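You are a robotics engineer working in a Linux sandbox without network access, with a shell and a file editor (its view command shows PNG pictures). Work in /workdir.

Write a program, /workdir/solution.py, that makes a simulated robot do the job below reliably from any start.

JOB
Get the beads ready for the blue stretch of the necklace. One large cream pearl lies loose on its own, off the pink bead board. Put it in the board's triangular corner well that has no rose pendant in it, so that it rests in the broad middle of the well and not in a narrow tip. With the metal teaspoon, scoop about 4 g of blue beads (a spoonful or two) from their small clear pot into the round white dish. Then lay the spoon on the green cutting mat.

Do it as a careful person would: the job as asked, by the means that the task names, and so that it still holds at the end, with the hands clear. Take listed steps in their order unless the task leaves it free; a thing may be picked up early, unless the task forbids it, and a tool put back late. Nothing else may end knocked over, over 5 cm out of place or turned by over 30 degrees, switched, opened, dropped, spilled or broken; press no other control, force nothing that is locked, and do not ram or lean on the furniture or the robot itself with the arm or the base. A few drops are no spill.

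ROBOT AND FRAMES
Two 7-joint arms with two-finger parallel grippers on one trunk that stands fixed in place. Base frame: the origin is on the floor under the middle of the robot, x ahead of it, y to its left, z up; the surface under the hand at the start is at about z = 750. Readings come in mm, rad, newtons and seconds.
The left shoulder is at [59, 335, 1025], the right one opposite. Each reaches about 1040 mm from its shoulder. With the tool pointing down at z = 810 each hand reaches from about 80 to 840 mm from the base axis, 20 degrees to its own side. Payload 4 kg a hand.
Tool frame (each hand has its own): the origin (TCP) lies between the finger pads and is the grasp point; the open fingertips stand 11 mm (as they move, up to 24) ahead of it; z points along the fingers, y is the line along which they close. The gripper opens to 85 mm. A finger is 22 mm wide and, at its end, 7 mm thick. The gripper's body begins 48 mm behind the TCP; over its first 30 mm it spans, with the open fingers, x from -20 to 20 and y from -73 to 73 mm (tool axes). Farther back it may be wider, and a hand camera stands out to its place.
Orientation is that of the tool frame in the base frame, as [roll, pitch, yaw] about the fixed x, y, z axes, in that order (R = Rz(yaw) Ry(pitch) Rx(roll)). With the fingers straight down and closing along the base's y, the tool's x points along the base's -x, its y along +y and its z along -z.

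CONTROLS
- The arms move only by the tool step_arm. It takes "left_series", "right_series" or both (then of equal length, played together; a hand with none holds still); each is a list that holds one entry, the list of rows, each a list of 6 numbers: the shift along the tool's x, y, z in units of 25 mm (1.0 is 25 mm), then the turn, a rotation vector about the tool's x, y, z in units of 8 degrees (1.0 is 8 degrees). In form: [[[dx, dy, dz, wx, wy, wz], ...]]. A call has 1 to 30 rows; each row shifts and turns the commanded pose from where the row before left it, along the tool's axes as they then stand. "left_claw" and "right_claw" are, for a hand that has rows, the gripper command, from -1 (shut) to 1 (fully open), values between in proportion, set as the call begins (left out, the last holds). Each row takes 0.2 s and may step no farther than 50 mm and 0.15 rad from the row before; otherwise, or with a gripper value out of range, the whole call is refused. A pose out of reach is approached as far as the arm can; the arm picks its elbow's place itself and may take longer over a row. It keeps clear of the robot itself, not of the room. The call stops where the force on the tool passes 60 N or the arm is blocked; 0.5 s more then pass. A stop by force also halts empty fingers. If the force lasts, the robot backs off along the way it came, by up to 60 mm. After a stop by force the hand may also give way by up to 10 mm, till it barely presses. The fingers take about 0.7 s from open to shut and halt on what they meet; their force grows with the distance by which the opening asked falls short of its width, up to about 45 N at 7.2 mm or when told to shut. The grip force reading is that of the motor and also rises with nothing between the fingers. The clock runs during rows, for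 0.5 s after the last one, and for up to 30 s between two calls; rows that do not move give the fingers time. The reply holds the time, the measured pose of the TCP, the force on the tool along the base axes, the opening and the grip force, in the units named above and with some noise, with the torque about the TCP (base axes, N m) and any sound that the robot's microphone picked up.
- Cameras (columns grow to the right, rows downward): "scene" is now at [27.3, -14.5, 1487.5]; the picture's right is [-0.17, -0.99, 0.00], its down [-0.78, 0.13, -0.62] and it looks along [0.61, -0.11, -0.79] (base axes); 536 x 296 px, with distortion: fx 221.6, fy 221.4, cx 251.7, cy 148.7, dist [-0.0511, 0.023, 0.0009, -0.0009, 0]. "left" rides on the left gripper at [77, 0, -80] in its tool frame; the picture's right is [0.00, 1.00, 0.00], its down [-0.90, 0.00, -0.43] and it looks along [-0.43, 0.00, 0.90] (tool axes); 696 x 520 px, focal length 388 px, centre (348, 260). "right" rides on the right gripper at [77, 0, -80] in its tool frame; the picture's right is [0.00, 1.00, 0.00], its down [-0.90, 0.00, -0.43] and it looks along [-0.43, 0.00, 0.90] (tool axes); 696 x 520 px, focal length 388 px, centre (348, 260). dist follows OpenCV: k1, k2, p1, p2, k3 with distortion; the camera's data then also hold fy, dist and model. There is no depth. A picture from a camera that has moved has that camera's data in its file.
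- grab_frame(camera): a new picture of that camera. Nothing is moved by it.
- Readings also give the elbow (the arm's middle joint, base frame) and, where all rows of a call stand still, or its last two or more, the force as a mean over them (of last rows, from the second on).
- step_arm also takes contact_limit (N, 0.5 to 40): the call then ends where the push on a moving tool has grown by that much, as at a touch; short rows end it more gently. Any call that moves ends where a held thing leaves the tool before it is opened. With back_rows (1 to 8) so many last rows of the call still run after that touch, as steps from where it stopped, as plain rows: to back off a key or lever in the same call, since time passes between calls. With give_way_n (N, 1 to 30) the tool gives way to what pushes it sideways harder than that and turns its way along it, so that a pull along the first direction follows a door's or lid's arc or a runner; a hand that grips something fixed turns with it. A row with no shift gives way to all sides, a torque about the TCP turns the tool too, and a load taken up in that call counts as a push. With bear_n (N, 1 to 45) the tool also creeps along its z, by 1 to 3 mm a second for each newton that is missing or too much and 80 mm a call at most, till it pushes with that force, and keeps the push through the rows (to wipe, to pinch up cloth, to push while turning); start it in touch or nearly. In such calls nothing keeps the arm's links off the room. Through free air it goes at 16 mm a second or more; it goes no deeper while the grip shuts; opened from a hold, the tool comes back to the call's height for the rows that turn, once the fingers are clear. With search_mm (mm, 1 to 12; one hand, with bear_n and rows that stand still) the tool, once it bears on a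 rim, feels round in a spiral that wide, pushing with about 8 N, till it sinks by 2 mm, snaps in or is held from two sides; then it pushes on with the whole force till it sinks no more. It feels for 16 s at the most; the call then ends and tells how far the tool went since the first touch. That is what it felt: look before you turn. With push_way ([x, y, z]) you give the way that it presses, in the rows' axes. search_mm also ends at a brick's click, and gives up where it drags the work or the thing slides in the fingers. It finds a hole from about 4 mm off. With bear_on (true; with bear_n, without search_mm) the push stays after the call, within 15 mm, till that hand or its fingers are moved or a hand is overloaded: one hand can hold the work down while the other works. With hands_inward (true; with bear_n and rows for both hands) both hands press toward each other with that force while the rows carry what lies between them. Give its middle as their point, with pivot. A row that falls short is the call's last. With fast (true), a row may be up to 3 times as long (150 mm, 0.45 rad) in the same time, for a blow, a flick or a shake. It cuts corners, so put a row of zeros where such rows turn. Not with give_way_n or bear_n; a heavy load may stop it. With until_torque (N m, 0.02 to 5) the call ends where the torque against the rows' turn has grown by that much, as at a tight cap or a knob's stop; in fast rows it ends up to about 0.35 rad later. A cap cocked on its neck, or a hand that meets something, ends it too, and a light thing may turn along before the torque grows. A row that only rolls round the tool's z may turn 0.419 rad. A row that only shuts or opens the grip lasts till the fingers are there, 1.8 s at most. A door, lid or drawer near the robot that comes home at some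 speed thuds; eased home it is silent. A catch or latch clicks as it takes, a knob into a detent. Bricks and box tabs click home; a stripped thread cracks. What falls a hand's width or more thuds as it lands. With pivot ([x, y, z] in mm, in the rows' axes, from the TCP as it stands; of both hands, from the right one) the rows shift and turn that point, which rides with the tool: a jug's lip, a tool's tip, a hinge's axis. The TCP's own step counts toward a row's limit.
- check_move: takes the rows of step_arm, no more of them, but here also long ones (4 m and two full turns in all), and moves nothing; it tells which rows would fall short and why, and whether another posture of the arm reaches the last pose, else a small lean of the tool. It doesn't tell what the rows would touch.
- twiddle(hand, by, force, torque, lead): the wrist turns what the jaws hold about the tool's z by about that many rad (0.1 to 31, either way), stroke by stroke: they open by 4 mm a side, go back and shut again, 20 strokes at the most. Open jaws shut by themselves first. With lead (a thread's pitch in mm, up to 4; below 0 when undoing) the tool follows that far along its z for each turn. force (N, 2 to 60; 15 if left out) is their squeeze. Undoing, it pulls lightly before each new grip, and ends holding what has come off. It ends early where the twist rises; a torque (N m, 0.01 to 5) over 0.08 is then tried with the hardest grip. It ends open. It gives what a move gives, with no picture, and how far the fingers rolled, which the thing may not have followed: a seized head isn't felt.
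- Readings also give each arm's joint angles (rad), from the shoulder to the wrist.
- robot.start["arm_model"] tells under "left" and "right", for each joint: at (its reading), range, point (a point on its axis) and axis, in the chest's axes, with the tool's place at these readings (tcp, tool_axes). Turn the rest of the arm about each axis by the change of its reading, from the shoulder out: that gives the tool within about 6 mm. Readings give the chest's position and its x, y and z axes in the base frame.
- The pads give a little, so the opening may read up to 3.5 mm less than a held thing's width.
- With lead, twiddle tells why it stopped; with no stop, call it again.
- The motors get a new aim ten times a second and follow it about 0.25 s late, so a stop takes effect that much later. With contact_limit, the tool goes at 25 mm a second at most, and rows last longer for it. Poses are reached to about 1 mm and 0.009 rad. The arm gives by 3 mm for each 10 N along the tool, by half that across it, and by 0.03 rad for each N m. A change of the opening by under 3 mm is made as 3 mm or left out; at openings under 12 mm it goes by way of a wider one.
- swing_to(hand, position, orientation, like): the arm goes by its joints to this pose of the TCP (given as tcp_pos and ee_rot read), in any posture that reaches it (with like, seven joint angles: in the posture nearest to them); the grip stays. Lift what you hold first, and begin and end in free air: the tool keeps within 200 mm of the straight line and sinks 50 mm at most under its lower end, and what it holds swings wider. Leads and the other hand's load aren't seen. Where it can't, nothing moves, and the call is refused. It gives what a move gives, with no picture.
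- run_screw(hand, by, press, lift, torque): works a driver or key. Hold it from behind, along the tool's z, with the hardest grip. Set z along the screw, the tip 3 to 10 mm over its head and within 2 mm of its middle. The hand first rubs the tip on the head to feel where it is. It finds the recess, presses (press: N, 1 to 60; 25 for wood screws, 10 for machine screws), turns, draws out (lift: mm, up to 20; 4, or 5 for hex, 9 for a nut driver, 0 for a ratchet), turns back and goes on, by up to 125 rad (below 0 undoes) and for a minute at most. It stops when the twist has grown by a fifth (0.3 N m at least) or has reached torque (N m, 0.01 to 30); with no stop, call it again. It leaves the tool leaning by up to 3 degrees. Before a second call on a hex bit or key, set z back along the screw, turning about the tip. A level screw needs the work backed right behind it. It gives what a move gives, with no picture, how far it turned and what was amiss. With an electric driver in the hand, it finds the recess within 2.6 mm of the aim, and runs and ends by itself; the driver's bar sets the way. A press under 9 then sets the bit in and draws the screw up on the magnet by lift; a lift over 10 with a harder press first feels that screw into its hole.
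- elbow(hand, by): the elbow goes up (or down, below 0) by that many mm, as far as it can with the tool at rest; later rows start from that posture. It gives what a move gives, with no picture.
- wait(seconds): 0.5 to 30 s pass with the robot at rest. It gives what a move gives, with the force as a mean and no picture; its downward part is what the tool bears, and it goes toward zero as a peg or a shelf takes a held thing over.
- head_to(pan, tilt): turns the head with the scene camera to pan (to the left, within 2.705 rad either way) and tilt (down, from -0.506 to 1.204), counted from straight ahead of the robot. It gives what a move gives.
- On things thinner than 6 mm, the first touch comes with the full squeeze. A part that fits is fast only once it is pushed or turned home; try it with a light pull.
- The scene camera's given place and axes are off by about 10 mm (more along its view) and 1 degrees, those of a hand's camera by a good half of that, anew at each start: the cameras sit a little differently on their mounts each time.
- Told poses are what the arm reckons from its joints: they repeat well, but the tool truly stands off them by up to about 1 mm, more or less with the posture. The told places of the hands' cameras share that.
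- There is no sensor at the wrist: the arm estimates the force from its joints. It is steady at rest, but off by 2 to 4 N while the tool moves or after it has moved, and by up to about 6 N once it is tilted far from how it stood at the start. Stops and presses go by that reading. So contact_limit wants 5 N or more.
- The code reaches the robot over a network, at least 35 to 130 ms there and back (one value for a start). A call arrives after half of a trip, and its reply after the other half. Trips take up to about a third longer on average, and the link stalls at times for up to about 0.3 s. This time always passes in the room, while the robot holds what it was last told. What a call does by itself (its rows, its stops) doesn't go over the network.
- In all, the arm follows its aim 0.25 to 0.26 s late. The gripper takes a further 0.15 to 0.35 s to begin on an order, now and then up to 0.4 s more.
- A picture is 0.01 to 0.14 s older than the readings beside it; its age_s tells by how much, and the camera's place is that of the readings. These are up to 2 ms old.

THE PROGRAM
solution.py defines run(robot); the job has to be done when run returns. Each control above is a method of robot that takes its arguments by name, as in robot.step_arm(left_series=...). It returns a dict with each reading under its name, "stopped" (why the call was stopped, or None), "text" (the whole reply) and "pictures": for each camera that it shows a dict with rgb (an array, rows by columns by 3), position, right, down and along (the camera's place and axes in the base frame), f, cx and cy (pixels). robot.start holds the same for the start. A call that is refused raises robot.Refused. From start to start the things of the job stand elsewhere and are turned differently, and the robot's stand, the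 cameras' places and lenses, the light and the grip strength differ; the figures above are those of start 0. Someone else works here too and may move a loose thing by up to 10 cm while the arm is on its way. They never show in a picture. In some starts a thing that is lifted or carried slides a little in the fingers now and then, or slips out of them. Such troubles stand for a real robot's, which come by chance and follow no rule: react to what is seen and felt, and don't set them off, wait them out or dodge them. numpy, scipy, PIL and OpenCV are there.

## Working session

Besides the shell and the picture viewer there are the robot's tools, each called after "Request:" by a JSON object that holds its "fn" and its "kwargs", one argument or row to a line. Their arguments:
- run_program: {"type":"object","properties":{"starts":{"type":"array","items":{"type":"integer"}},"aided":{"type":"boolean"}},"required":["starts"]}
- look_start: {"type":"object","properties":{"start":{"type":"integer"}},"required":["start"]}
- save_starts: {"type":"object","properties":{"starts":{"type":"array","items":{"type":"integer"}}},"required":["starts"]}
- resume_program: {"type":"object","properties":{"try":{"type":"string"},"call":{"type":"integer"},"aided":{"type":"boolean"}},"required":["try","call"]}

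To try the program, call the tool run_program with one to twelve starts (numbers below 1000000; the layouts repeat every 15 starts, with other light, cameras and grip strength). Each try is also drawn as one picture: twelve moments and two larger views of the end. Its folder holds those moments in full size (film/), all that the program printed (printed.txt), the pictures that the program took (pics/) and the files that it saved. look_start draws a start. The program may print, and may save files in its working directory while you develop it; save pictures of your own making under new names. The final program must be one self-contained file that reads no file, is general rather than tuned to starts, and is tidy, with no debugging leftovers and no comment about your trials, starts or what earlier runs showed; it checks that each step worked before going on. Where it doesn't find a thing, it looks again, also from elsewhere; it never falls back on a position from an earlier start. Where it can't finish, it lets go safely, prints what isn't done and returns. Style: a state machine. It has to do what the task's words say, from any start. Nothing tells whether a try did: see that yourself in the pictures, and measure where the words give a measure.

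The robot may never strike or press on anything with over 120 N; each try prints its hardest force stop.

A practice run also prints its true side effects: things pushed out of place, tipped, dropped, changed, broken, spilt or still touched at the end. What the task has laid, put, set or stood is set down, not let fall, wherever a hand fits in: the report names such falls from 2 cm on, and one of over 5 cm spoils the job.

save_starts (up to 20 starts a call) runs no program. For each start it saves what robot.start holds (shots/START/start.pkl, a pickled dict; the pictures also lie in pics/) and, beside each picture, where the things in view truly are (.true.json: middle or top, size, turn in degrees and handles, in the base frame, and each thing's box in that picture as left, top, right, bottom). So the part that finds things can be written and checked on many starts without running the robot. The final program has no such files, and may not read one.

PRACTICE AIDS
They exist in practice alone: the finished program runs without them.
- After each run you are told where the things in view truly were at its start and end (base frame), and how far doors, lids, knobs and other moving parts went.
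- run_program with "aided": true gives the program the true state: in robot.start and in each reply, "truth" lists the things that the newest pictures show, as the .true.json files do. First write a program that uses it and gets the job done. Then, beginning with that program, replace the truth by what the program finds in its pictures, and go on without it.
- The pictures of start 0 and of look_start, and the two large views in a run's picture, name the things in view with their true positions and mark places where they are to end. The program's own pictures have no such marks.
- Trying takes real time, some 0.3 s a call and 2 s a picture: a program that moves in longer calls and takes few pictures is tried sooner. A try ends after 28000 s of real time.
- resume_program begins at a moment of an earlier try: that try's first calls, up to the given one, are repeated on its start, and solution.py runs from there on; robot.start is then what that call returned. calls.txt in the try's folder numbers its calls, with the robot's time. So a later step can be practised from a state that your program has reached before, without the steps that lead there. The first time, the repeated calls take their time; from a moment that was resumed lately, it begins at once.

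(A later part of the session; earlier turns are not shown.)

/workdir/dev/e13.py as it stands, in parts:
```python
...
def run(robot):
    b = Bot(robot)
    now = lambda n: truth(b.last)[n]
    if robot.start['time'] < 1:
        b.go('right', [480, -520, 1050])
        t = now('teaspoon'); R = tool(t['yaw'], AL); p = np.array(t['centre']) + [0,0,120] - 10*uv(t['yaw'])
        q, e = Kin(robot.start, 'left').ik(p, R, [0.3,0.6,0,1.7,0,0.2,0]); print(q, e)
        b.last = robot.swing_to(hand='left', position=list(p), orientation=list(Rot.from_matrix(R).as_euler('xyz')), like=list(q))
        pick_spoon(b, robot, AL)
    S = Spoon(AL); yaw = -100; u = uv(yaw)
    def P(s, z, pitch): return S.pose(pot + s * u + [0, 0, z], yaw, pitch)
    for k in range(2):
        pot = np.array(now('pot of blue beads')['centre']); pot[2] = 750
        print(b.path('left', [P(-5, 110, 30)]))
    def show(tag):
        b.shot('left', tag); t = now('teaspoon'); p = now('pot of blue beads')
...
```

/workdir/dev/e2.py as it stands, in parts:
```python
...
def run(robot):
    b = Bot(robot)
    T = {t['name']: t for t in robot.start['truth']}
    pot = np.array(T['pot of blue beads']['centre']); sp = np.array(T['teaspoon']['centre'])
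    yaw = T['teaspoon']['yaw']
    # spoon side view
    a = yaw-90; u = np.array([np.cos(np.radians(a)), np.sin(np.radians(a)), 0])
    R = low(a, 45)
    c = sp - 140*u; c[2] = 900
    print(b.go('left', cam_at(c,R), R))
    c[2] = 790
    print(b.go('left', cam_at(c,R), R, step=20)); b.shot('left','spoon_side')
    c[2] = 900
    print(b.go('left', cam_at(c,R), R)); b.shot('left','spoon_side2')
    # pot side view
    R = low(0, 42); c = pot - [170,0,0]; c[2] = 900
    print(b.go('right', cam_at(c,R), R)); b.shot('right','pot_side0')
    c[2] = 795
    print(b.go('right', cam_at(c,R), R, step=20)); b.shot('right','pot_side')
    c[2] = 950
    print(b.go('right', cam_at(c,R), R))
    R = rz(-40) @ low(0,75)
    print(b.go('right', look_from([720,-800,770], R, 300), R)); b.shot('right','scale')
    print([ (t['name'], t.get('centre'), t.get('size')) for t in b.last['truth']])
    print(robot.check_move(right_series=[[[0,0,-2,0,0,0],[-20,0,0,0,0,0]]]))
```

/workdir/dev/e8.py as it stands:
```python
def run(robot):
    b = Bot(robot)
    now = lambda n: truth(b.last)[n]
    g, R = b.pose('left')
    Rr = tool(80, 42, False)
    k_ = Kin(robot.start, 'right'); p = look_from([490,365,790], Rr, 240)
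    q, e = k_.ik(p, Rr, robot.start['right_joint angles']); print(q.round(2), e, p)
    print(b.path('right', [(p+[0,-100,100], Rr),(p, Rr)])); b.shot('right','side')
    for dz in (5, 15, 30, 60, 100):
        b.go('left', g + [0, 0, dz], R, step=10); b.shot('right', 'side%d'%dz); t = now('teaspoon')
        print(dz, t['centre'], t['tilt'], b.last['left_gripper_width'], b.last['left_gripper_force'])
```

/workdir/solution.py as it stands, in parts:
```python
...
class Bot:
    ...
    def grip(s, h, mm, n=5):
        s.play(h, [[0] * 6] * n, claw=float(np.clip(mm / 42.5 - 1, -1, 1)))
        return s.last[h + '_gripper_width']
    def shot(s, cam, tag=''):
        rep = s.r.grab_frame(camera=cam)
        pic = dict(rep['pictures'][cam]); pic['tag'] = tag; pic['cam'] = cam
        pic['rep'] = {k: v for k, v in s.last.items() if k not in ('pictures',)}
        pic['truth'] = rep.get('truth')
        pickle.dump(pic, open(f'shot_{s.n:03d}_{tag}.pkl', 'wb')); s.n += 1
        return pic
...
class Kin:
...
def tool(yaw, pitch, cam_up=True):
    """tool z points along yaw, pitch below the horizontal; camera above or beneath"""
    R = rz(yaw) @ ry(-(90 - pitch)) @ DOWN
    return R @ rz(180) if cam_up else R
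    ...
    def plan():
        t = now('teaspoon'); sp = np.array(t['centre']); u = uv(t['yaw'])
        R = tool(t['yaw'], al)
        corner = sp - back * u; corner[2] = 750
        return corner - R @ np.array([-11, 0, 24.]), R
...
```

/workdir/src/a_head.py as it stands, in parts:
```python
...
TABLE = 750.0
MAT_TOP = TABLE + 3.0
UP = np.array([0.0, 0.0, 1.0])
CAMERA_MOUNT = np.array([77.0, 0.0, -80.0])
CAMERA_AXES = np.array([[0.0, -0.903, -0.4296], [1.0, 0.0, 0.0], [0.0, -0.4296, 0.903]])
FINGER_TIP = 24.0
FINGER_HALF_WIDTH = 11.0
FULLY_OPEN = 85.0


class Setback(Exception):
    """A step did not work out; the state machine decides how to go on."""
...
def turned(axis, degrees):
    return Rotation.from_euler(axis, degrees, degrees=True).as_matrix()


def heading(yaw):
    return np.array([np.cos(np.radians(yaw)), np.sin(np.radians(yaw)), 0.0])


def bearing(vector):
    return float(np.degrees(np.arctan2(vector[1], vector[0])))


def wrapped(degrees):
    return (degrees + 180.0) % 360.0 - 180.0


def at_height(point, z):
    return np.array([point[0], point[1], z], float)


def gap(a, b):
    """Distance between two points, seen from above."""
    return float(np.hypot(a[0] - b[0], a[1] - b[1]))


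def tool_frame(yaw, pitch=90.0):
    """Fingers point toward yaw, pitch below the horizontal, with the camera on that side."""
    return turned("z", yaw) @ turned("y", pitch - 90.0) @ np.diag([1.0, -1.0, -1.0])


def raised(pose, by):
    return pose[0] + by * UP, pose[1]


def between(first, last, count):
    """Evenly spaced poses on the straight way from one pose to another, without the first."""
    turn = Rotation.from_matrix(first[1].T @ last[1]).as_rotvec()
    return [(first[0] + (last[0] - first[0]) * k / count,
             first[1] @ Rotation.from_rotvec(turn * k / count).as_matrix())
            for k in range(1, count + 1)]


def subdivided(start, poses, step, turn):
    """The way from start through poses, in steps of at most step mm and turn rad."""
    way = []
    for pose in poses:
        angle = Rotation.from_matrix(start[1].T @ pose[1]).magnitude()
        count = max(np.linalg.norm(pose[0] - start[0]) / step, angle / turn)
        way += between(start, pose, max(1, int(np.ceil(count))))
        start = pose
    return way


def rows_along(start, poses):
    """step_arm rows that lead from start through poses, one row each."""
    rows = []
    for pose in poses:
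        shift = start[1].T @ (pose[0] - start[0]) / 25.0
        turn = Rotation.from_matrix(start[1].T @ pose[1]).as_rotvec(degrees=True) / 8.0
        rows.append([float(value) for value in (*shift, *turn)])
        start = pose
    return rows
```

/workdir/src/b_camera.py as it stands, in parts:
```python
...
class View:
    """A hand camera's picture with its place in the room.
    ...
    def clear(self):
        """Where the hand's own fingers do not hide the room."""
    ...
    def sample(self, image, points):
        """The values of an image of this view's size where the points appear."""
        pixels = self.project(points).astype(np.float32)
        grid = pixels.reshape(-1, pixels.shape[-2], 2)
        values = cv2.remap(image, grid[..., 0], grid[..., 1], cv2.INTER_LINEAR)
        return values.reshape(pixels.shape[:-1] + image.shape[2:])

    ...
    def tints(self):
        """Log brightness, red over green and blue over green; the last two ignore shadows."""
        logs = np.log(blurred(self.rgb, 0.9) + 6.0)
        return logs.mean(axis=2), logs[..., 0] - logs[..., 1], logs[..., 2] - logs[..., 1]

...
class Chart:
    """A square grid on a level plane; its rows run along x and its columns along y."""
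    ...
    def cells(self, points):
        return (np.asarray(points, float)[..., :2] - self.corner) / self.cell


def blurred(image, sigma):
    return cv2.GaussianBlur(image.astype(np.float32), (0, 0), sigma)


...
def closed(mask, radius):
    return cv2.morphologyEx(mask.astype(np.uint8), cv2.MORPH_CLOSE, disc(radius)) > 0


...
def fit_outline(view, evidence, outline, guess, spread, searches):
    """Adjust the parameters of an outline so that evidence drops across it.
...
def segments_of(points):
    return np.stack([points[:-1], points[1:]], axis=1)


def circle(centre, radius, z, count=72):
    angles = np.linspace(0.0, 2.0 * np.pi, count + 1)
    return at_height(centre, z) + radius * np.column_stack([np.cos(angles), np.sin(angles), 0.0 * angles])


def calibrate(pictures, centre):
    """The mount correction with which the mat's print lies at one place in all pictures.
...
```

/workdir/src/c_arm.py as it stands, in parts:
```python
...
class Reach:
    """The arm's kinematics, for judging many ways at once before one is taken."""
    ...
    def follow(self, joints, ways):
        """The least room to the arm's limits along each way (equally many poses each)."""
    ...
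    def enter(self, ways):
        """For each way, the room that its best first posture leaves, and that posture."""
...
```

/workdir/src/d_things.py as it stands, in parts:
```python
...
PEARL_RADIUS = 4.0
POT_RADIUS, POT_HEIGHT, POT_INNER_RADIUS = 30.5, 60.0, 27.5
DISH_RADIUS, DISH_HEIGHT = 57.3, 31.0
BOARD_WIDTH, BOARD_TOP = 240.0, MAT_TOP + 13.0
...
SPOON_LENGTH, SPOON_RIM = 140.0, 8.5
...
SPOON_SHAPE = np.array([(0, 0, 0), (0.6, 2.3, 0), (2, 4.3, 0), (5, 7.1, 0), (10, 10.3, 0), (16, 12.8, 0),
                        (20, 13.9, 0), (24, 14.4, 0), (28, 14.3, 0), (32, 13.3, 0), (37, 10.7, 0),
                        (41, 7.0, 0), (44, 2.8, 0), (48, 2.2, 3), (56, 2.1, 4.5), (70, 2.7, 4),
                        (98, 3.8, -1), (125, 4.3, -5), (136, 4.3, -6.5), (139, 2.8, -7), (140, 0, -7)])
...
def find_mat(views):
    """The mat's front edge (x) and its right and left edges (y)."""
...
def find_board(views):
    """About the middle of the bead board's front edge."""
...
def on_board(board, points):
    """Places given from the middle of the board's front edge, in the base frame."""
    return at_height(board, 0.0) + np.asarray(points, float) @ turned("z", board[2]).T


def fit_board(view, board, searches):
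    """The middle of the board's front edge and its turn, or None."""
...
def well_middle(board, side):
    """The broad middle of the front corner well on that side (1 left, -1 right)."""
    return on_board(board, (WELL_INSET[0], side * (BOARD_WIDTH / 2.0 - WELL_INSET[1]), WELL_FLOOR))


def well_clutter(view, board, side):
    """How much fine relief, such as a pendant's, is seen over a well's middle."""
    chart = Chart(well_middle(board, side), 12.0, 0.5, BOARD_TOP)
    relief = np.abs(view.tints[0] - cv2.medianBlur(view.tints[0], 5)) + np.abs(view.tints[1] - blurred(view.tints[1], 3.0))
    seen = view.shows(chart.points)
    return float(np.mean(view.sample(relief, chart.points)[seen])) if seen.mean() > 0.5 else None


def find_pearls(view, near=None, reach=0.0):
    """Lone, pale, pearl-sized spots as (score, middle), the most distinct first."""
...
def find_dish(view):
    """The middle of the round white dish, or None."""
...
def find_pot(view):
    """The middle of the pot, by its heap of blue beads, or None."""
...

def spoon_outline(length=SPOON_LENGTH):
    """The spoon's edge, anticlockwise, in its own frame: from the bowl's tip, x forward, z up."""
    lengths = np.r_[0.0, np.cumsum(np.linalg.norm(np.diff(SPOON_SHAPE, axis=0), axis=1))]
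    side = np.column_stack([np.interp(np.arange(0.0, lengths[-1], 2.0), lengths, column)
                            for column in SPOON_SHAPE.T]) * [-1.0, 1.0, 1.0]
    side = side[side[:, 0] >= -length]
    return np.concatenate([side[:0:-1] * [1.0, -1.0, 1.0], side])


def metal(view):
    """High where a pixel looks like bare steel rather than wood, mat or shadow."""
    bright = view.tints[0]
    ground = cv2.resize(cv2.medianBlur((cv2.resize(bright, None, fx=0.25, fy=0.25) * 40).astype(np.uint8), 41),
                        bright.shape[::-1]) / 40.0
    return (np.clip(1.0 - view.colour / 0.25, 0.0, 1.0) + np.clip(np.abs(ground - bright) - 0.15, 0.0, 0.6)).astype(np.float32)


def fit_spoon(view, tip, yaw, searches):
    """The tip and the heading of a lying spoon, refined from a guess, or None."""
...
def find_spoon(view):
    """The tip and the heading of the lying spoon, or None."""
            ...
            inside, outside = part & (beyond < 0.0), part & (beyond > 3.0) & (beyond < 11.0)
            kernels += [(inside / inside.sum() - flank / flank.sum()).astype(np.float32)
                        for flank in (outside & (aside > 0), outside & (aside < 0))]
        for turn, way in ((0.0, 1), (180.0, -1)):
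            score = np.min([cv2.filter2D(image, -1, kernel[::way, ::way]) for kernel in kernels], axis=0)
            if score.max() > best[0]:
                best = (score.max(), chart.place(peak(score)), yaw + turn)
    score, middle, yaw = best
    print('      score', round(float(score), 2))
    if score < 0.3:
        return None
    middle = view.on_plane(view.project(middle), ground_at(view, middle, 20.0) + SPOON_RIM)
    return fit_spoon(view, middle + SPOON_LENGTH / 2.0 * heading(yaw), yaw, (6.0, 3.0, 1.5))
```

```bash
cd /workdir && python3 - <<'E'
p='src/d_things.py'; s=open(p).read()
s=s.replace("    print('      score', round(float(score), 2))\n    if score < 0.3:","    if score < 0.4:")
s=s.replace('''def spoon_outline(''','''def fit_pot(view, pot):
    """The pot's middle, refined from nearly above by the outline of the beads, or None."""
    ring = segments_of(circle((0.0, 0.0), POT_INNER_RADIUS - 1.0, 0.0))
    far_side = ring.mean(axis=1) @ (pot - view.origin) + POT_INNER_RADIUS ** 2 > 0

    def outline(trial):
        return ring + at_height(trial, TABLE) + np.where(far_side, trial[2], 4.0)[:, None, None] * UP

    evidence = blurred(np.clip(view.tints[2] - view.tints[1], 0.0, 0.8), 1.5)
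    fitted, share = fit_outline(view, evidence, outline, (pot[0], pot[1], 24.0), (8.0, 8.0, 5.0), (8.0, 4.0, 4.0))
    return at_height(fitted, TABLE) if share > 0.15 else None


def spoon_outline(''')
s+='''class Hold:
    """How the spoon sits between the fingers.

    They pinch the handle at one place of the tool; the spoon may slide along and turn there.
    """

    PITCH = 45.0
    BEHIND_TIP = 98.0
    FRAME = tool_frame(0.0, PITCH)
    CORNER = np.array([-FINGER_HALF_WIDTH, 0.0, FINGER_TIP])
    PINCH = CORNER + FRAME.T @ UP * (SPOON_RIM - 1.4)

    def __init__(self, behind_tip=BEHIND_TIP, pitch=0.0, yaw=0.0, roll=0.0):
        self.parameters = (behind_tip, pitch, yaw, roll)
        self.axes = self.FRAME.T @ turned("z", yaw) @ turned("y", pitch) @ turned("x", roll)
        height = np.interp(behind_tip, SPOON_SHAPE[:, 0], SPOON_SHAPE[:, 2])
        self.tip = self.PINCH - self.axes @ [-behind_tip, 0.0, height]

    def pose(self, tip, yaw, pitch=0.0):
        """The tool's pose that puts the bowl's tip there, heading yaw and dipping by pitch."""
        frame = turned("z", yaw) @ turned("y", pitch) @ self.axes.T
        return np.array(tip, float) - frame @ self.tip, frame

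    def spoon(self, pose):
        """The tip and the heading of the spoon with the tool at a pose."""
        return pose[0] + pose[1] @ self.tip, bearing(pose[1] @ self.axes[:, 1]) - 90.0

    def measured(self, view):
        """The hold as the hand's own camera shows it, or None."""
        edge = segments_of(spoon_outline(75.0))

        def outline(trial):
            hold = Hold(*trial)
            return view.tcp + (hold.tip + edge @ hold.axes.T) @ view.tool.T

        evidence = metal(view)
        fits = [fit_outline(view, evidence, outline, np.add(self.parameters, (slide, 0.0, 0.0, 0.0)),
                            (8.0, 4.0, 2.0, 4.0), (5.0, 2.5, 1.2, 1.2)) for slide in (0.0, -9.0, 9.0, -18.0)]
        parameters, share = max(fits, key=lambda fit: fit[1])
        return Hold(*parameters) if share > 0.5 else None


'''
open(p,'w').write(s)
E
cat >> src/c_arm.py <<'E'
class Link:
    """The robot and its newest readings."""

    def __init__(self, robot):
        self.robot, self.readings = robot, robot.start

    def call(self, control, **orders):
        try:
            return getattr(self.robot, control)(**orders)
        except self.robot.Refused as refusal:
            raise Setback(f"{control} was refused: {refusal}") from refusal

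    def act(self, control, **orders):
        self.readings = self.call(control, **orders)
        return self.readings["stopped"]


class Arm:
    """One arm with its gripper and its camera."""

    TRAVEL_HEIGHT = TABLE + 100.0
    LEAST_ROOM = 0.04

    def __init__(self, link, side):
        self.link, self.side = link, side
        self.sign = 1.0 if side == "left" else -1.0
        self.reach = Reach(link.robot.start, side)
        self.mount = np.zeros(6)

    def reading(self, name):
        return self.link.readings[f"{self.side}_{name}"]

    @property
    def pose(self):
        return np.array(self.reading("tcp_pos"), float), Rotation.from_euler("xyz", self.reading("ee_rot")).as_matrix()

    @property
    def opening(self):
        return float(self.reading("gripper_width"))

    def step(self, rows, opening=None, **limits):
        if opening is not None:
            limits[f"{self.side}_claw"] = float(np.clip(2.0 * opening / FULLY_OPEN - 1.0, -1.0, 1.0))
        return self.link.act("step_arm", **{f"{self.side}_series": [rows]}, **limits)

    def move(self, poses, step=40.0, turn=0.13, opening=None):
        """Go through the poses in straight lines."""
        way = subdivided(self.pose, poses, step, turn)
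        for first in range(0, len(way), 29):
            part = way[first:first + 29]
            stopped = self.step(rows_along(self.pose, part + part[-1:]), opening)
            if stopped:
                raise Setback(stopped)
            if np.linalg.norm(self.pose[0] - part[-1][0]) > 8.0 or angle_between(self.pose, part[-1]) > 0.06:
                raise Setback(f"the {self.side} hand fell short of its aim")

    def lower(self, pose):
        """Go slowly toward a pose and stop at a touch; tells whether there was one."""
        way = subdivided(self.pose, [pose], 2.0, 0.05)[:30]
        return bool(self.step(rows_along(self.pose, way), contact_limit=6.0))

    def grip(self, opening):
        self.step([[0.0] * 6] * 6, opening)
        return self.opening

    def look(self):
        picture = self.link.call("grab_frame", camera=self.side)["pictures"][self.side]
        return View({**picture, "opening": self.opening}, self.mount)

    def can(self, poses):
        rows = rows_along(self.pose, poses)
        return "short" not in self.link.call("check_move", **{f"{self.side}_series": [rows]})["text"]

    def lead_ins(self, goal):
        """The ways to a pose at a safe height: turning the short way round and the long way."""
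        first, last = (raised(pose, max(0.0, self.TRAVEL_HEIGHT - pose[0][2])) for pose in (self.pose, goal))
        middle = between(first, last, 2)[0]
        return [[first, (middle[0], turned("z", turn) @ middle[1]), last] for turn in (0.0, 180.0)]

    def begin(self, ways, costs=0.0, opening=None, loaded=False):
        """Go to the first pose of the best of some ways, ready to follow it; returns its index."""
        costs = np.broadcast_to(costs, len(ways))
        leads = [lead + way for way in ways for lead in self.lead_ins(way[0])]
        room = self.reach.follow(self.reading("joint angles"), leads)
        turning = np.array([angle_between(lead[0], lead[1]) + angle_between(lead[1], lead[2]) for lead in leads])
        for k in np.argsort(np.repeat(costs, 2) + 0.03 * turning - np.minimum(room, AMPLE_ROOM) + 9.0 * (room < self.LEAST_ROOM))[:12]:
            if room[k] >= self.LEAST_ROOM and self.can(leads[k]):
                speed = (20.0, 0.09) if loaded else (40.0, 0.13)
                self.move(leads[k][:4], *speed, opening)
                return int(k // 2)
        if not loaded:
            return self.swing_into(ways, costs, opening)
        raise Setback(f"the {self.side} hand has no way to go on")

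    def swing_into(self, ways, costs, opening):
        """Take up another posture, high over the table, from which one of the ways can be followed."""
        def aloft(pose):
            return at_height(pose[0] + 0.15 * (self.reach.shoulder - pose[0]), max(pose[0][2], TABLE + 230.0)), pose[1]

        entries = [[aloft(way[0])] + way for way in ways]
        room, postures = self.reach.enter(entries)
        for k in np.argsort(costs - np.minimum(room, AMPLE_ROOM) + 9.0 * (room < self.LEAST_ROOM))[:4]:
            if room[k] < self.LEAST_ROOM:
                break
            self.move([raised(self.pose, max(0.0, self.TRAVEL_HEIGHT - self.pose[0][2])), aloft(self.pose)])
            place, frame = entries[k][0]
            try:
                self.link.act("swing_to", hand=self.side, position=place.tolist(), like=postures[k].tolist(),
                              orientation=Rotation.from_matrix(frame).as_euler("xyz").tolist())
            except Setback:
                continue
            if self.can(entries[k]):
                self.move(entries[k][:2], opening=opening)
                return int(k)
        raise Setback(f"the {self.side} hand cannot get there")


E
python3 - <<'E'
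p='/workdir/src/a_head.py'; s=open(p).read()
s=s.replace('''def between(''','''def angle_between(first, last):
    """The turn from one pose to another, in rad."""
    return float(np.arccos(np.clip((np.sum(first[1] * last[1]) - 1.0) / 2.0, -1.0, 1.0)))


def aimed(target, distance, yaw, pitch=90.0):
    """The pose from which the hand's camera looks straight at a target."""
    frame = tool_frame(yaw, pitch)
    return np.array(target, float) - frame @ (CAMERA_MOUNT + distance * CAMERA_AXES[:, 2]), frame


def between(''')
s=s.replace('''        angle = Rotation.from_matrix(start[1].T @ pose[1]).magnitude()
        count = max(np.linalg.norm(pose[0] - start[0]) / step, angle / turn)
        way += between(start, pose, max(1, int(np.ceil(count))))
        start = pose
    return way''','''        count = max(np.linalg.norm(pose[0] - start[0]) / step, angle_between(start, pose) / turn)
        if count > 0.02:
            way += between(start, pose, int(np.ceil(count)))
            start = pose
    return way or [start]''')
s=s.replace("FULLY_OPEN = 85.0\n","FULLY_OPEN = 85.0\nAMPLE_ROOM = 0.35\n")
open(p,'w').write(s)
E
cat > src/e_job.py <<'E'
# ---------------------------------------------------------------- the job

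# The nearly shut gripper's outer points, in the tool frame.
GRIPPER = np.array([(x, side * y, z) for side in (1, 0, -1) for x, y, z in (
    (11, 20, 24), (-11, 20, 24), (14, 32, 0), (-14, 32, 0), (20, 50, -30), (-20, 50, -30),
    (20, 68, -55), (-20, 68, -55), (-55, 30, -52), (-72, 30, -82), (-90, 30, -113), (100, 45, -65))], float)
CARRY = 80.0
# The bowl's tip on its way through the pot: ahead of the middle, height over the table, dip.
SCOOP_IN = ((-10, 70, 72), (-10, 40, 72))
SCOOP_THROUGH = ((-7, 6, 72), (6, 5, 62), (23, 6, 48), (25, 22, 38), (25, 34, 28), (24, 44, 19))
SCOOP_OUT = ((17, 48, 16), (17, 56, 8), (19, 68, 0))
POUR = ((8, 55, 0), (6, 32, 20), (4, 18, 38), (0, 18, 62))
YAWS = np.arange(-180.0, 180.0, 15.0)


class Job:
    """The state machine: each state is a method that returns the next state."""

    def __init__(self, robot):
        link = Link(robot)
        self.arms = [Arm(link, "left"), Arm(link, "right")]
        self.parked = set()
        self.mat_views = []
        self.mat = self.board = self.well_side = None
        self.pearl = self.pot = self.dish = self.spoon = None
        self.not_pearls = []
        self.arm = None
        self.hold = None
        self.plan = None
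        self.turned_spoon = False
        self.beads = 0
        self.undone = {"pearl": "the pearl is not in its well", "beads": "the dish does not hold about 4 g of beads",
                       "spoon": "the spoon does not lie on the mat"}

    # ------------------------------------------------------------ moving and looking

    def work_with(self, arm):
        """Make room for one arm by parking the other."""
        for other in self.arms:
            if other is not arm:
                self.park(other)
        self.parked.discard(arm)
        self.arm = arm
        return arm

    def park(self, arm):
        if arm not in self.parked:
            place = np.array([280.0, arm.sign * 680.0, TABLE + 270.0])
            arm.begin([[(place, tool_frame(yaw))] for yaw in YAWS], opening=FULLY_OPEN)
            self.parked.add(arm)

    def nearest_arm(self, point):
        return min(self.arms, key=lambda arm: gap(arm.reach.shoulder, point))

    def overview(self, arm, x=400.0, y=200.0):
        """A picture of the table from high up."""
        turns = np.arange(0.0, 61.0, 15.0)
        place = np.array([x, arm.sign * y, TABLE + 350.0])
        arm.begin([[(place, tool_frame(arm.sign * (turn - 180.0)))] for turn in turns], turns / 100.0, FULLY_OPEN)
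        return arm.look()

    def search(self, find, near=None):
        """Look over the table from one place after another until find gives something."""
        arms = sorted(self.arms, key=lambda arm: 0.0 if near is None else gap(arm.reach.shoulder, near))
        for x, y in ((400.0, 200.0), (420.0, 470.0), (560.0, 160.0), (330.0, 90.0)):
            for arm in arms:
                found = find(self.overview(self.work_with(arm), x, y))
                if found is not None:
                    return found
        raise Setback("a thing is nowhere to be seen")

    def close_look(self, arm, target, distance):
        """A picture of a target from the robot's side, with the fingers wide open."""
        choices = list(itertools.product((0.0, 20.0, 40.0, 70.0), (0.0, 12.0)))
        arm.begin([[aimed(target, distance, arm.sign * (turn - 180.0), 90.0 + lean)] for turn, lean in choices],
                  [turn / 300.0 + lean / 100.0 for turn, lean in choices], FULLY_OPEN)
        return arm.look()

    def clearance(self, points):
        """How far some points stay from the pot and the dish, counting those low enough to meet them."""
        least = 60.0
        for middle, radius, height in ((self.pot, POT_RADIUS, POT_HEIGHT), (self.dish, DISH_RADIUS, DISH_HEIGHT)):
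            if middle is not None:
                beside = np.linalg.norm(points[:, :2] - middle[:2], axis=1) - radius
                least = min(least, np.maximum(beside, 2.0 * (points[:, 2] - TABLE - height)).min())
        return least

    def hand_clearance(self, poses):
        return self.clearance(np.concatenate([place + GRIPPER @ frame.T for place, frame in poses]))

    def note_vessels(self, view):
        """Keep the places of the pot and the dish up to date from any picture that shows them."""
        pot, dish = find_pot(view), find_dish(view)
        self.pot = self.pot if pot is None else pot
        self.dish = self.dish if dish is None else dish

    # ------------------------------------------------------------ getting to know the table

    def survey(self):
        self.parked.clear()
        views = [self.overview(arm) for arm in self.arms]
        self.mat = find_mat(views) or self.search(lambda view: find_mat([view]))
        for arm, edge in zip(self.arms, (self.mat[2], self.mat[1])):
            self.calibrate_camera(self.work_with(arm), np.array([self.mat[0] + 45.0, edge - arm.sign * 110.0, MAT_TOP]))
        views = [View(view.picture, arm.mount) for view, arm in zip(views, self.arms)]
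        self.mat_views += views
        self.board = find_board(views)
        for view in views:
            self.note_vessels(view)
            self.spoon = self.spoon or find_spoon(view)
        self.pearl = self.likeliest_pearl([spot for view in views for spot in find_pearls(view)])
        return self.choose_well

    def calibrate_camera(self, arm, target):
        pictures = []
        for distance, yaw, shift in ((280.0, 160.0, (0, 0)), (220.0, 85.0, (0, 0)), (220.0, 10.0, (0, 0)),
                                     (280.0, 85.0, (-40, -50)), (200.0, 160.0, (0, -40))):
            point = target + [shift[0], arm.sign * shift[1], 0.0]
            backs = (0.0, 30.0, 60.0)
            arm.begin([[aimed(point - [back, 0.0, 0.0], distance, -arm.sign * yaw)] for back in backs],
                      np.divide(backs, 200.0), FULLY_OPEN)
            pictures.append(arm.look().picture)
        arm.mount, marks = calibrate(pictures, target + [30.0, 0.0, 0.0])
        if marks < 60:
            arm.mount = np.zeros(6)
            raise Setback(f"the {arm.side} camera could not be calibrated")
        self.mat_views += [View(picture, arm.mount) for picture in pictures]

    # ------------------------------------------------------------ the pearl

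    def choose_well(self):
        if self.board is None:
            self.board = self.search(lambda view: find_board([view]))
        view = self.close_look(self.work_with(self.nearest_arm(self.board)), on_board(self.board, (5, 0, BOARD_TOP)), 200.0)
        self.board = fit_board(view, self.board, (20.0, 8.0, 3.0, 2.0))
        if self.board is None:
            raise Setback("the board's front edge was not made out")
        clutter = {side: well_clutter(view, self.board, side) for side in (1, -1)}
        if None in clutter.values() or max(clutter.values()) < 1.5 * min(clutter.values()):
            raise Setback("the well with the pendant was not made out")
        self.well_side = min(clutter, key=clutter.get)
        self.not_pearls += [middle for _, middle in find_pearls(self.look_at_well()) if self.over_board(middle)]
        return self.pick_pearl

    @property
    def well(self):
        return well_middle(self.board, self.well_side)

    def look_at_well(self):
        view = self.close_look(self.work_with(self.nearest_arm(self.well)), self.well - [12.0, 0.0, 0.0], 170.0)
        board = fit_board(view, self.board, (6.0, 2.0, 2.0))
        if board is None:
            self.board = self.well_side = None
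            raise Setback("the board is not where it was")
        self.board = board
        return view

    def over_board(self, point):
        ahead, aside, _ = turned("z", self.board[2]).T @ (point - at_height(self.board, 0.0))
        return ahead > -3.0 and abs(aside) < BOARD_WIDTH / 2.0 + 3.0

    def likeliest_pearl(self, spots, least=0.09):
        """The best spot that is not part of something else."""
        for score, middle in sorted(spots, key=lambda spot: -spot[0]):
            on_spoon = self.spoon is not None and min(
                gap(middle, self.spoon[0] - back * heading(self.spoon[1])) for back in range(0, 141, 10)) < 15.0
            on_the_board = self.board is not None and self.over_board(middle)
            beside_well = self.well_side is not None and gap(middle, self.well) < 60.0
            if (score >= least and not on_spoon and (beside_well or not on_the_board)
                    and self.clearance(middle[None]) > 3.0 and all(gap(middle, other) > 8.0 for other in self.not_pearls)):
                return middle
        return None

    def pearl_ways(self):
        """Ways to pick the pearl and set it in the well, their costs and how high it is carried."""
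        ways, costs = [], []
        for yaw, well_yaw in itertools.product(YAWS, self.board[2] + np.array([-180.0, -90.0, 0.0, 90.0])):
            if abs(wrapped(yaw - well_yaw)) > 95.0:
                continue
            grasp = self.pearl + (FINGER_TIP - PEARL_RADIUS) * UP, tool_frame(yaw)
            release = self.well + FINGER_TIP * UP, tool_frame(well_yaw)
            for height in (BOARD_TOP + 14.0, TABLE + POT_HEIGHT + 15.0):
                carry = [(at_height(pose[0], height + FINGER_TIP), pose[1]) for pose in (grasp, release)]
                if self.hand_clearance(between(*carry, 12)) > 8.0:
                    break
            ways.append([raised(grasp, 90.0), grasp, *carry, release])
            costs.append(max(0.0, 25.0 - self.hand_clearance([grasp])) / 30.0 + (height - TABLE) / 300.0
                         + abs(wrapped(yaw - well_yaw)) / 900.0)
        return ways, costs

    def pick_pearl(self):
        if self.pearl is None:
            self.pearl = self.search(lambda view: self.likeliest_pearl(find_pearls(view)), self.well)
        arm = self.work_with(self.nearest_arm((self.pearl + self.well) / 2.0))
        ways, costs = self.pearl_ways()
        choice = arm.begin(ways, costs, 24.0)
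        for hover, reach, shift in ((90.0, 110.0, 12.0), (28.0, 30.0, 5.0)):
            arm.move([raised(self.pearl_ways()[0][choice][1], hover)], 20.0)
            expected, view = self.pearl, arm.look()
            self.pearl = self.likeliest_pearl(find_pearls(view, expected, reach), 0.12)
            if self.pearl is None:
                if hover > 50.0:
                    self.not_pearls.append(expected)
                raise Setback("the pearl is not where it was seen")
            if gap(self.pearl, expected) > shift:
                self.note_vessels(view)
                return self.pick_pearl
        self.plan = self.pearl_ways()[0][choice]
        grasp = self.plan[1]
        arm.move([raised(grasp, 14.0 if self.over_board(self.pearl) else 6.0)], 10.0)
        arm.lower(raised(grasp, -5.0))
        arm.move([raised(arm.pose, 0.9)])
        if not 5.0 < arm.grip(0.0) < 10.0:
            raise Setback("the fingers missed the pearl")
        return self.place_pearl

    def place_pearl(self):
        arm = self.arm
        lifted, over_well, release = self.plan[2:]
        toward_corner = turned("z", self.board[2]) @ [-1.5, self.well_side * 0.8, 0.0]
        release = release[0] + toward_corner, release[1]
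        arm.move([lifted], 10.0)
        arm.move([over_well], 20.0)
        arm.move([raised(release, 16.0)], 10.0)
        if arm.opening < 5.0:
            raise Setback("the pearl slipped out")
        arm.lower(raised(release, 1.5))
        if arm.pose[0][2] > release[0][2] + 7.0:
            raise Setback("the fingers came down on the well's rim")
        arm.grip(arm.opening + 4.0)
        arm.move([raised(arm.pose, 25.0)], 6.0)
        self.pearl = None
        return self.check_pearl

    def check_pearl(self):
        view = self.look_at_well()
        self.pearl = self.likeliest_pearl(find_pearls(view, self.well, 100.0), 0.1)
        if self.pearl is None or gap(self.pearl, self.well) > 8.0:
            raise Setback("the pearl is not in the middle of the well")
        del self.undone["pearl"]
        return self.plan_spoon

    # ------------------------------------------------------------ taking the spoon

    def spoon_way(self, hold, vessel, yaw, marks):
        return [hold.pose(vessel + ahead * heading(yaw) + height * UP, yaw, dip) for ahead, height, dip in marks]

    def round_trip(self, hold, yaw, pour_yaw):
        """The poses that bound one trip from the pot to the dish."""
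        return (self.spoon_way(hold, self.pot, yaw, ((0, CARRY, 0), SCOOP_IN[0], SCOOP_THROUGH[0], SCOOP_THROUGH[2], (19, CARRY, 0)))
                + self.spoon_way(hold, self.dish, pour_yaw, ((8, CARRY, 0), POUR[-1])))

    def good_trips(self, arm):
        """The headings for scooping and pouring that leave an arm the most room."""
        pairs = [(yaw, yaw + turn) for yaw in YAWS for turn in (-70.0, -35.0, 0.0, 35.0, 70.0)]
        room, _ = arm.reach.enter([self.round_trip(Hold(), *pair) for pair in pairs])
        best = {}
        for k in np.argsort(-room):
            if room[k] > 0.1:
                best.setdefault(pairs[k][0], pairs[k])
        return list(best.values())[:10]

    def grasp_ways(self, spoon, trips):
        """Ways to take the lying spoon and go on to scoop and pour, turning either way round."""
        hold = Hold()
        grasp = hold.pose(*spoon)
        lifted = hold.pose(at_height(spoon[0], TABLE + CARRY), spoon[1])
        ways = []
        for trip in trips:
            poses = self.round_trip(hold, *trip)
            middle = between(lifted, poses[0], 2)[0]
            ways += [[lifted, grasp, lifted, (middle[0], turned("z", turn) @ middle[1]), *poses] for turn in (0.0, 180.0)]
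        return ways

    def plan_spoon(self):
        if self.spoon is None:
            self.spoon = self.search(find_spoon, self.arm.pose[0])
        if "beads" not in self.undone:
            return self.shift_spoon_to_mat
        if self.pot is None:
            self.pot = self.search(find_pot)
        if self.dish is None:
            self.dish = self.search(find_dish)
        trips = {arm: self.good_trips(arm) for arm in self.arms}
        trips = {arm: found for arm, found in trips.items() if found}
        if not trips:
            raise Setback("neither hand can scoop from the pot into the dish")
        room = {arm: arm.reach.enter(self.grasp_ways(self.spoon, trips[arm]))[0].max() for arm in trips}
        arm = max(room, key=lambda arm: room[arm] - gap(arm.reach.shoulder, self.spoon[0]) / 3000.0)
        enough = 0.06 if self.turned_spoon else 0.16
        if room[arm] > enough and self.hand_clearance([Hold().pose(*self.spoon)]) > 4.0:
            self.plan = trips[arm]
            self.work_with(arm)
            return self.take_spoon
        self.plan = self.better_spoon_places(trips)
        return self.turn_spoon

    def spoon_points(self, spoon):
        return spoon[0] + spoon_outline()[::4] @ turned("z", spoon[1]).T

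    def better_spoon_places(self, trips):
        """Free places on the table from which a hand can take the spoon to scoop, with their costs."""
        here = self.spoon_points(self.spoon)
        middle = self.spoon[0] - SPOON_LENGTH / 2.0 * heading(self.spoon[1])
        nearest = min(here[:, 0].min(), self.pot[0] - POT_RADIUS, self.dish[0] - DISH_RADIUS + 15.0)
        shifts = sorted(itertools.product(np.arange(-180.0, 181.0, 30.0), repeat=2), key=lambda shift: np.hypot(*shift))
        places = []
        for yaw in YAWS[::2]:
            for shift in shifts:
                spoon = at_height(middle + [*shift, 0.0], TABLE + SPOON_RIM) + SPOON_LENGTH / 2.0 * heading(yaw), yaw
                points = self.spoon_points(spoon)
                if (nearest <= points[:, 0].min() and points[:, 0].max() < self.mat[0] - 12.0
                        and self.clearance(points) > 30.0 and self.hand_clearance([Hold().pose(*spoon)]) > 20.0):
                    places.append((spoon, np.hypot(*shift) / 1000.0))
                    break
        rated = []
        for spoon, cost in places:
            room = max(arm.reach.enter(self.grasp_ways(spoon, trips[arm][:5]))[0].max() for arm in trips)
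            if room > 0.12:
                rated.append((spoon, cost - min(room, AMPLE_ROOM)))
        if not rated:
            raise Setback("there is no free place from which to take the spoon")
        return rated

    def see_spoon(self, view):
        """Update the lying spoon's place from a close picture; tells whether it is about where it was."""
        expected = self.spoon
        self.spoon = find_spoon(view) or fit_spoon(view, *expected, (6.0, 3.0, 1.5))
        if self.spoon is None:
            raise Setback("the spoon is not where it was seen")
        return gap(self.spoon[0], expected[0]) < 15.0 and abs(wrapped(self.spoon[1] - expected[1])) < 12.0

    def pinch_spoon(self, grasp):
        arm = self.arm
        arm.move([raised(grasp, 8.0)], 12.0)
        arm.lower(raised(grasp, -6.0))
        if arm.pose[0][2] > grasp[0][2] + 4.0:
            raise Setback("a finger came down on something beside the spoon's handle")
        arm.move([raised(arm.pose, 0.9)])
        if not 3.0 < arm.grip(0.0) < 11.0:
            raise Setback("the fingers missed the spoon's handle")

    def upright_grasp(self, spoon, side):
        """The pose that pinches the middle of the lying spoon from straight above."""
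        middle = spoon[0] - SPOON_LENGTH / 2.0 * heading(spoon[1])
        return middle + (FINGER_TIP - SPOON_RIM) * UP, tool_frame(spoon[1] + side)

    def turn_spoon(self):
        """Lay the spoon so that a hand can take it at the slant that scooping needs."""
        arm = self.work_with(self.nearest_arm(self.spoon[0]))
        choices = list(itertools.product(self.plan, (0.0, 180.0), (0.0, 180.0)))

        def way(choice, height=CARRY):
            (goal, _), side, turn = choice
            grasp, release = self.upright_grasp(self.spoon, side), self.upright_grasp(goal, side)
            lifted, over = raised(grasp, height), raised(release, height)
            middle = between(lifted, over, 2)[0]
            return [raised(grasp, 110.0), grasp, lifted, (middle[0], turned("z", turn) @ middle[1]), over, release]

        costs = [cost + (turn + abs(wrapped(goal[1] - self.spoon[1]))) / 2000.0 for (goal, cost), _, turn in choices]
        choice = choices[arm.begin([way(choice) for choice in choices], costs, FULLY_OPEN)]
        if not self.see_spoon(arm.look()):
            return self.plan_spoon
        arm.move([raised(way(choice)[1], 50.0)], opening=30.0)
        self.pinch_spoon(way(choice)[1])
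        for height in (12.0, DISH_HEIGHT + 12.0, CARRY):
            poses = subdivided(way(choice, height)[2], way(choice, height)[3:5], 15.0, 0.15)
            swept = np.array([(along, 0.0, FINGER_TIP) for along in range(-70, 71, 20)])
            if min(self.hand_clearance(poses), self.clearance(np.concatenate([p + swept @ f.T for p, f in poses])) - 15.0) > 5.0:
                break
        lifted, middle, over, release = way(choice, height)[2:]
        self.spoon = None
        arm.move([lifted], 10.0)
        arm.move([middle, over, raised(release, 6.0)], 20.0)
        arm.lower(raised(release, 0.8))
        arm.grip(30.0)
        arm.move([raised(release, 90.0)], 20.0)
        self.spoon, self.turned_spoon = choice[0][0], True
        return self.plan_spoon

    def take_spoon(self):
        arm = self.arm
        arm.begin(self.grasp_ways(self.spoon, self.plan), opening=60.0)
        if not self.see_spoon(arm.look()):
            self.turned_spoon = False
            return self.plan_spoon
        arm.move([raised(Hold().pose(*self.spoon), 30.0)], 20.0, opening=26.0)
        self.spoon = fit_spoon(arm.look(), *self.spoon, (3.0, 1.5))
        if self.spoon is None:
            raise Setback("the spoon is not where it was seen")
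        self.pinch_spoon(Hold().pose(*self.spoon))
        lifted = Hold().pose(at_height(self.spoon[0], TABLE + CARRY), self.spoon[1])
        self.hold, self.spoon, self.turned_spoon = Hold(), None, False
        arm.move([lifted], 12.0)
        return self.aim_at_pot

    # ------------------------------------------------------------ scooping and pouring

    def sight(self, vessel, yaw, aside, height=72.0):
        """The pose from which the camera looks down on a vessel past the empty spoon."""
        return self.hold.pose(vessel + 30.0 * heading(yaw) + aside * heading(yaw + 90.0) + height * UP, yaw, 30.0)

    def level_spoon(self):
        tip, yaw = self.hold.spoon(self.arm.pose)
        self.arm.move([self.hold.pose(at_height(tip, max(tip[2], TABLE + CARRY)), yaw)], 25.0)

    def aim_at_pot(self):
        arm, hold = self.arm, self.hold
        self.level_spoon()
        choices = list(itertools.product(YAWS, (-70.0, -35.0, 0.0, 35.0, 70.0), (55.0, -55.0)))
        ways = []
        for yaw, turn, aside in choices:
            trip = self.round_trip(hold, yaw, yaw + turn)
            ways.append([trip[0], self.sight(self.pot, yaw, aside), *trip[1:]])
        costs = [abs(turn) / 1000.0 + 0.05 * (gap(self.pot + aside * heading(yaw + 90.0), self.dish) < DISH_RADIUS + 35.0)
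                 for yaw, turn, aside in choices]
        choice = arm.begin(ways, costs, loaded=True)
        yaw, turn, _ = choices[choice]
        arm.move([ways[choice][1]], 25.0)
        expected, view = self.pot, arm.look()
        pot = find_pot(view)
        if pot is None:
            arm.move([raised(arm.pose, 110.0)])
            pot = find_pot(arm.look())
        if pot is None:
            self.pot = None
            raise Setback("the pot is not where it was seen")
        if gap(pot, expected) > 15.0:
            self.pot = pot
            return self.aim_at_pot
        self.pot, hold = fit_pot(view, pot), hold.measured(view)
        if self.pot is None or hold is None:
            self.pot = pot
            raise Setback("the pot or the spoon's bowl was not made out")
        self.hold, self.plan = hold, (yaw, yaw + turn)
        return self.scoop

    def scoop(self):
        arm, hold, yaw = self.arm, self.hold, self.plan[0]
        arm.move(self.spoon_way(hold, self.pot, yaw, SCOOP_IN[:1]), 20.0)
        arm.move(self.spoon_way(hold, self.pot, yaw, SCOOP_IN[1:]), 10.0)
        arm.move(self.spoon_way(hold, self.pot, yaw, SCOOP_THROUGH + SCOOP_OUT), 5.0, 0.05)
        arm.look()
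        return self.pour

    def pour(self):
        arm, hold = self.arm, self.hold
        self.level_spoon()
        for _ in range(3):
            turns = np.arange(-90.0, 91.0, 15.0)
            ways = [self.spoon_way(hold, self.dish, self.plan[1] + turn, ((8, CARRY, 0), POUR[-1])) for turn in turns]
            yaw = self.plan[1] + turns[arm.begin(ways, np.abs(turns) / 500.0, loaded=True)]
            expected, self.dish = self.dish, find_dish(arm.look())
            if self.dish is None:
                raise Setback("the dish is not where it was seen")
            if gap(self.dish, expected) < 15.0:
                break
        arm.move(self.spoon_way(hold, self.dish, yaw, POUR), 8.0, 0.07)
        self.plan = (self.plan[0], yaw)
        return self.weigh

    def weigh(self):
        arm, hold, yaw = self.arm, self.hold, self.plan[1]
        arm.move(self.spoon_way(hold, self.dish, yaw, ((0, 72, 45),)), 15.0)
        sights = [self.sight(self.dish, yaw, aside) for aside in (75.0, -75.0)]
        arm.move([sights[int(np.argmax(arm.reach.follow(arm.reading("joint angles"), [[pose] for pose in sights])))]], 25.0)
        arm.look()
        self.beads += 9
        if self.beads < 15:
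            return self.aim_at_pot
        del self.undone["beads"]
        return self.lay_spoon

    # ------------------------------------------------------------ putting the spoon down

    def mat_places(self):
        """Places for the spoon on the bare mat, with room for the hand, and how snug each is."""
        front, right, left = self.mat
        chart = Chart((front + 100.0, (right + left) / 2.0), 420.0, 3.0, MAT_TOP)
        bare = np.any([view.sample(closed(view.green, 3).astype(np.uint8), chart.points) for view in self.mat_views], axis=0)
        bare = closed(bare, 1)
        on_mat, unhindered = (ndimage.distance_transform_edt(mask) * chart.cell
                              for mask in (bare, bare | (chart.points[..., 0] < front + 15.0)))

        def least(distances, points):
            return ndimage.map_coordinates(distances, chart.cells(points).T, order=0).min()

        places = []
        for middle in chart.points[::5, ::5][on_mat[::5, ::5] > 25.0]:
            for yaw in YAWS:
                spoon = middle + SPOON_RIM * UP + SPOON_LENGTH / 2.0 * heading(yaw), yaw
                margin = least(on_mat, spoon[0] - np.arange(0.0, 141.0, 20.0)[:, None] * heading(yaw))
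                if margin > 22.0 and middle[0] < front + 160.0:
                    place, frame = Hold().pose(*spoon)
                    hand = place + GRIPPER @ frame.T
                    if (least(unhindered, hand[hand[:, 2] < MAT_TOP + 45.0]) > 6.0
                            and self.clearance(np.concatenate([hand, self.spoon_points(spoon)])) > 12.0):
                        places.append((spoon, max(0.0, 40.0 - margin) / 150.0))
        if not places:
            raise Setback("there is no bare place on the mat")
        return places

    def lay_spoon(self):
        arm, hold = self.arm, self.hold
        self.level_spoon()
        places = self.mat_places()
        ways = [[hold.pose(at_height(tip, TABLE + CARRY), yaw), hold.pose(tip, yaw)] for (tip, yaw), _ in places]
        costs = [cost + gap(tip, arm.pose[0]) / 2000.0 for (tip, _), cost in places]
        spoon = places[arm.begin(ways, costs, loaded=True)][0]
        release = (hold.measured(arm.look()) or hold).pose(*spoon)
        release = raised(release, max(0.0, MAT_TOP + 0.5 - (release[0] + release[1] @ Hold.CORNER)[2]))
        arm.move([raised(release, 8.0)], 12.0)
        arm.lower(raised(release, 0.5))
        arm.grip(26.0)
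        self.hold, self.spoon = None, spoon
        arm.move([raised(arm.pose, 20.0)], 8.0)
        arm.move([raised(arm.pose, 60.0)], 20.0, opening=FULLY_OPEN)
        return self.check_spoon

    def check_spoon(self):
        view = self.arm.look()
        self.see_spoon(view)
        front, right, left = self.mat
        points = self.spoon_points(self.spoon)
        if points[:, 0].min() < front - 5.0 or points[:, 1].min() < right - 5.0 or points[:, 1].max() > left + 5.0:
            raise Setback("the spoon does not lie wholly on the mat")
        del self.undone["spoon"]
        return self.finish

    def finish(self):
        for arm in self.arms:
            self.park(arm)
        print("Not done: " + "; ".join(self.undone.values()) + "." if self.undone else "The job is done.")

    def run(self):
        state = self.survey
        while state is not None:
            try:
                state = state()
            except Setback as setback:
                print(f"{state.__name__}: {setback}")
                return


def run(robot):
    Job(robot).run()
E
cat > dev/hook.py <<'E'


# ------------------------------------------------ development only
import pickle as _pickle, sys as _sys, time as _time
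_n = [0]; _truth = [None]; _job = [None]
_call = Link.call
def _logged_call(self, control, **orders):
    reply = _call(self, control, **orders)
    if control == 'grab_frame': _truth[0] = reply.get('truth')
    if control == 'check_move' and 'short' in reply['text']: _log('check', reply['text'][:170])
    if control == 'swing_to': _log('swing', orders['hand'])
    if 'sound' in reply['text']: _log('sound', [l for l in reply['text'].split('\n') if 'sound' in l])
    return reply
Link.call = _logged_call
def _log(*a):
    with open('log.txt', 'a') as f: print('%6.1f' % _job[0].arms[0].link.readings['time'], *a, file=f)
_look = Arm.look
def _saved_look(self):
    view = _look(self)
    f = _sys._getframe(1); names = []
    while f and f.f_code.co_name not in ('run', 'wrapper'): names.append(f.f_code.co_name); f = f.f_back
    j = _job[0]
    d = dict(view.picture, tag=names[-1], by=names[0], cam=self.side, mount=self.mount, truth=_truth[0], time=self.link.readings['time'],
             state={k: getattr(j, k) for k in ('pot', 'dish', 'spoon', 'pearl', 'board', 'mat', 'beads')}, hold=j.hold and j.hold.parameters)
    _pickle.dump(d, open(f'shot_{_n[0]:03d}.pkl', 'wb')); _n[0] += 1
    return view
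Arm.look = _saved_look
_init = Job.__init__
def _noted_init(self, robot):
    _init(self, robot); _job[0] = self
Job.__init__ = _noted_init
def _wrap(name):
    f = getattr(Job, name)
    @functools.wraps(f)
    def wrapper(self):
        t = _time.process_time()
        try:
            return f(self)
        except Setback as e:
            _log('SETBACK', e); raise
        finally:
            r = lambda v: None if v is None else np.round(np.asarray(v, float), 1).tolist()
            _log(name, self.arm and self.arm.side, 'cpu %.1f' % (_time.process_time() - t), 'shots', _n[0], 'pot', r(self.pot), 'hold', r(self.hold and self.hold.parameters),
                 'w', self.arm and self.arm.opening, 'beads', self.beads, 'plan', self.plan if isinstance(self.plan, tuple) else '')
    setattr(Job, name, wrapper)
for _name in ('survey choose_well pick_pearl place_pearl check_pearl plan_spoon turn_spoon take_spoon aim_at_pot scoop pour weigh lay_spoon check_spoon finish '
              'judge_load shed recover shift_spoon_to_mat carry settle').split():
    if hasattr(Job, _name): _wrap(_name)
E
cat > dev/build.sh <<'E'
#!/bin/bash
cd /workdir; cat src/*.py > solution.py
[ "$1" = final ] || cat dev/hook.py "$@" >> solution.py
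python3 -m py_compile solution.py && wc -l solution.py
E
chmod +x dev/build.sh; dev/build.sh
```

```text
1401 solution.py
```

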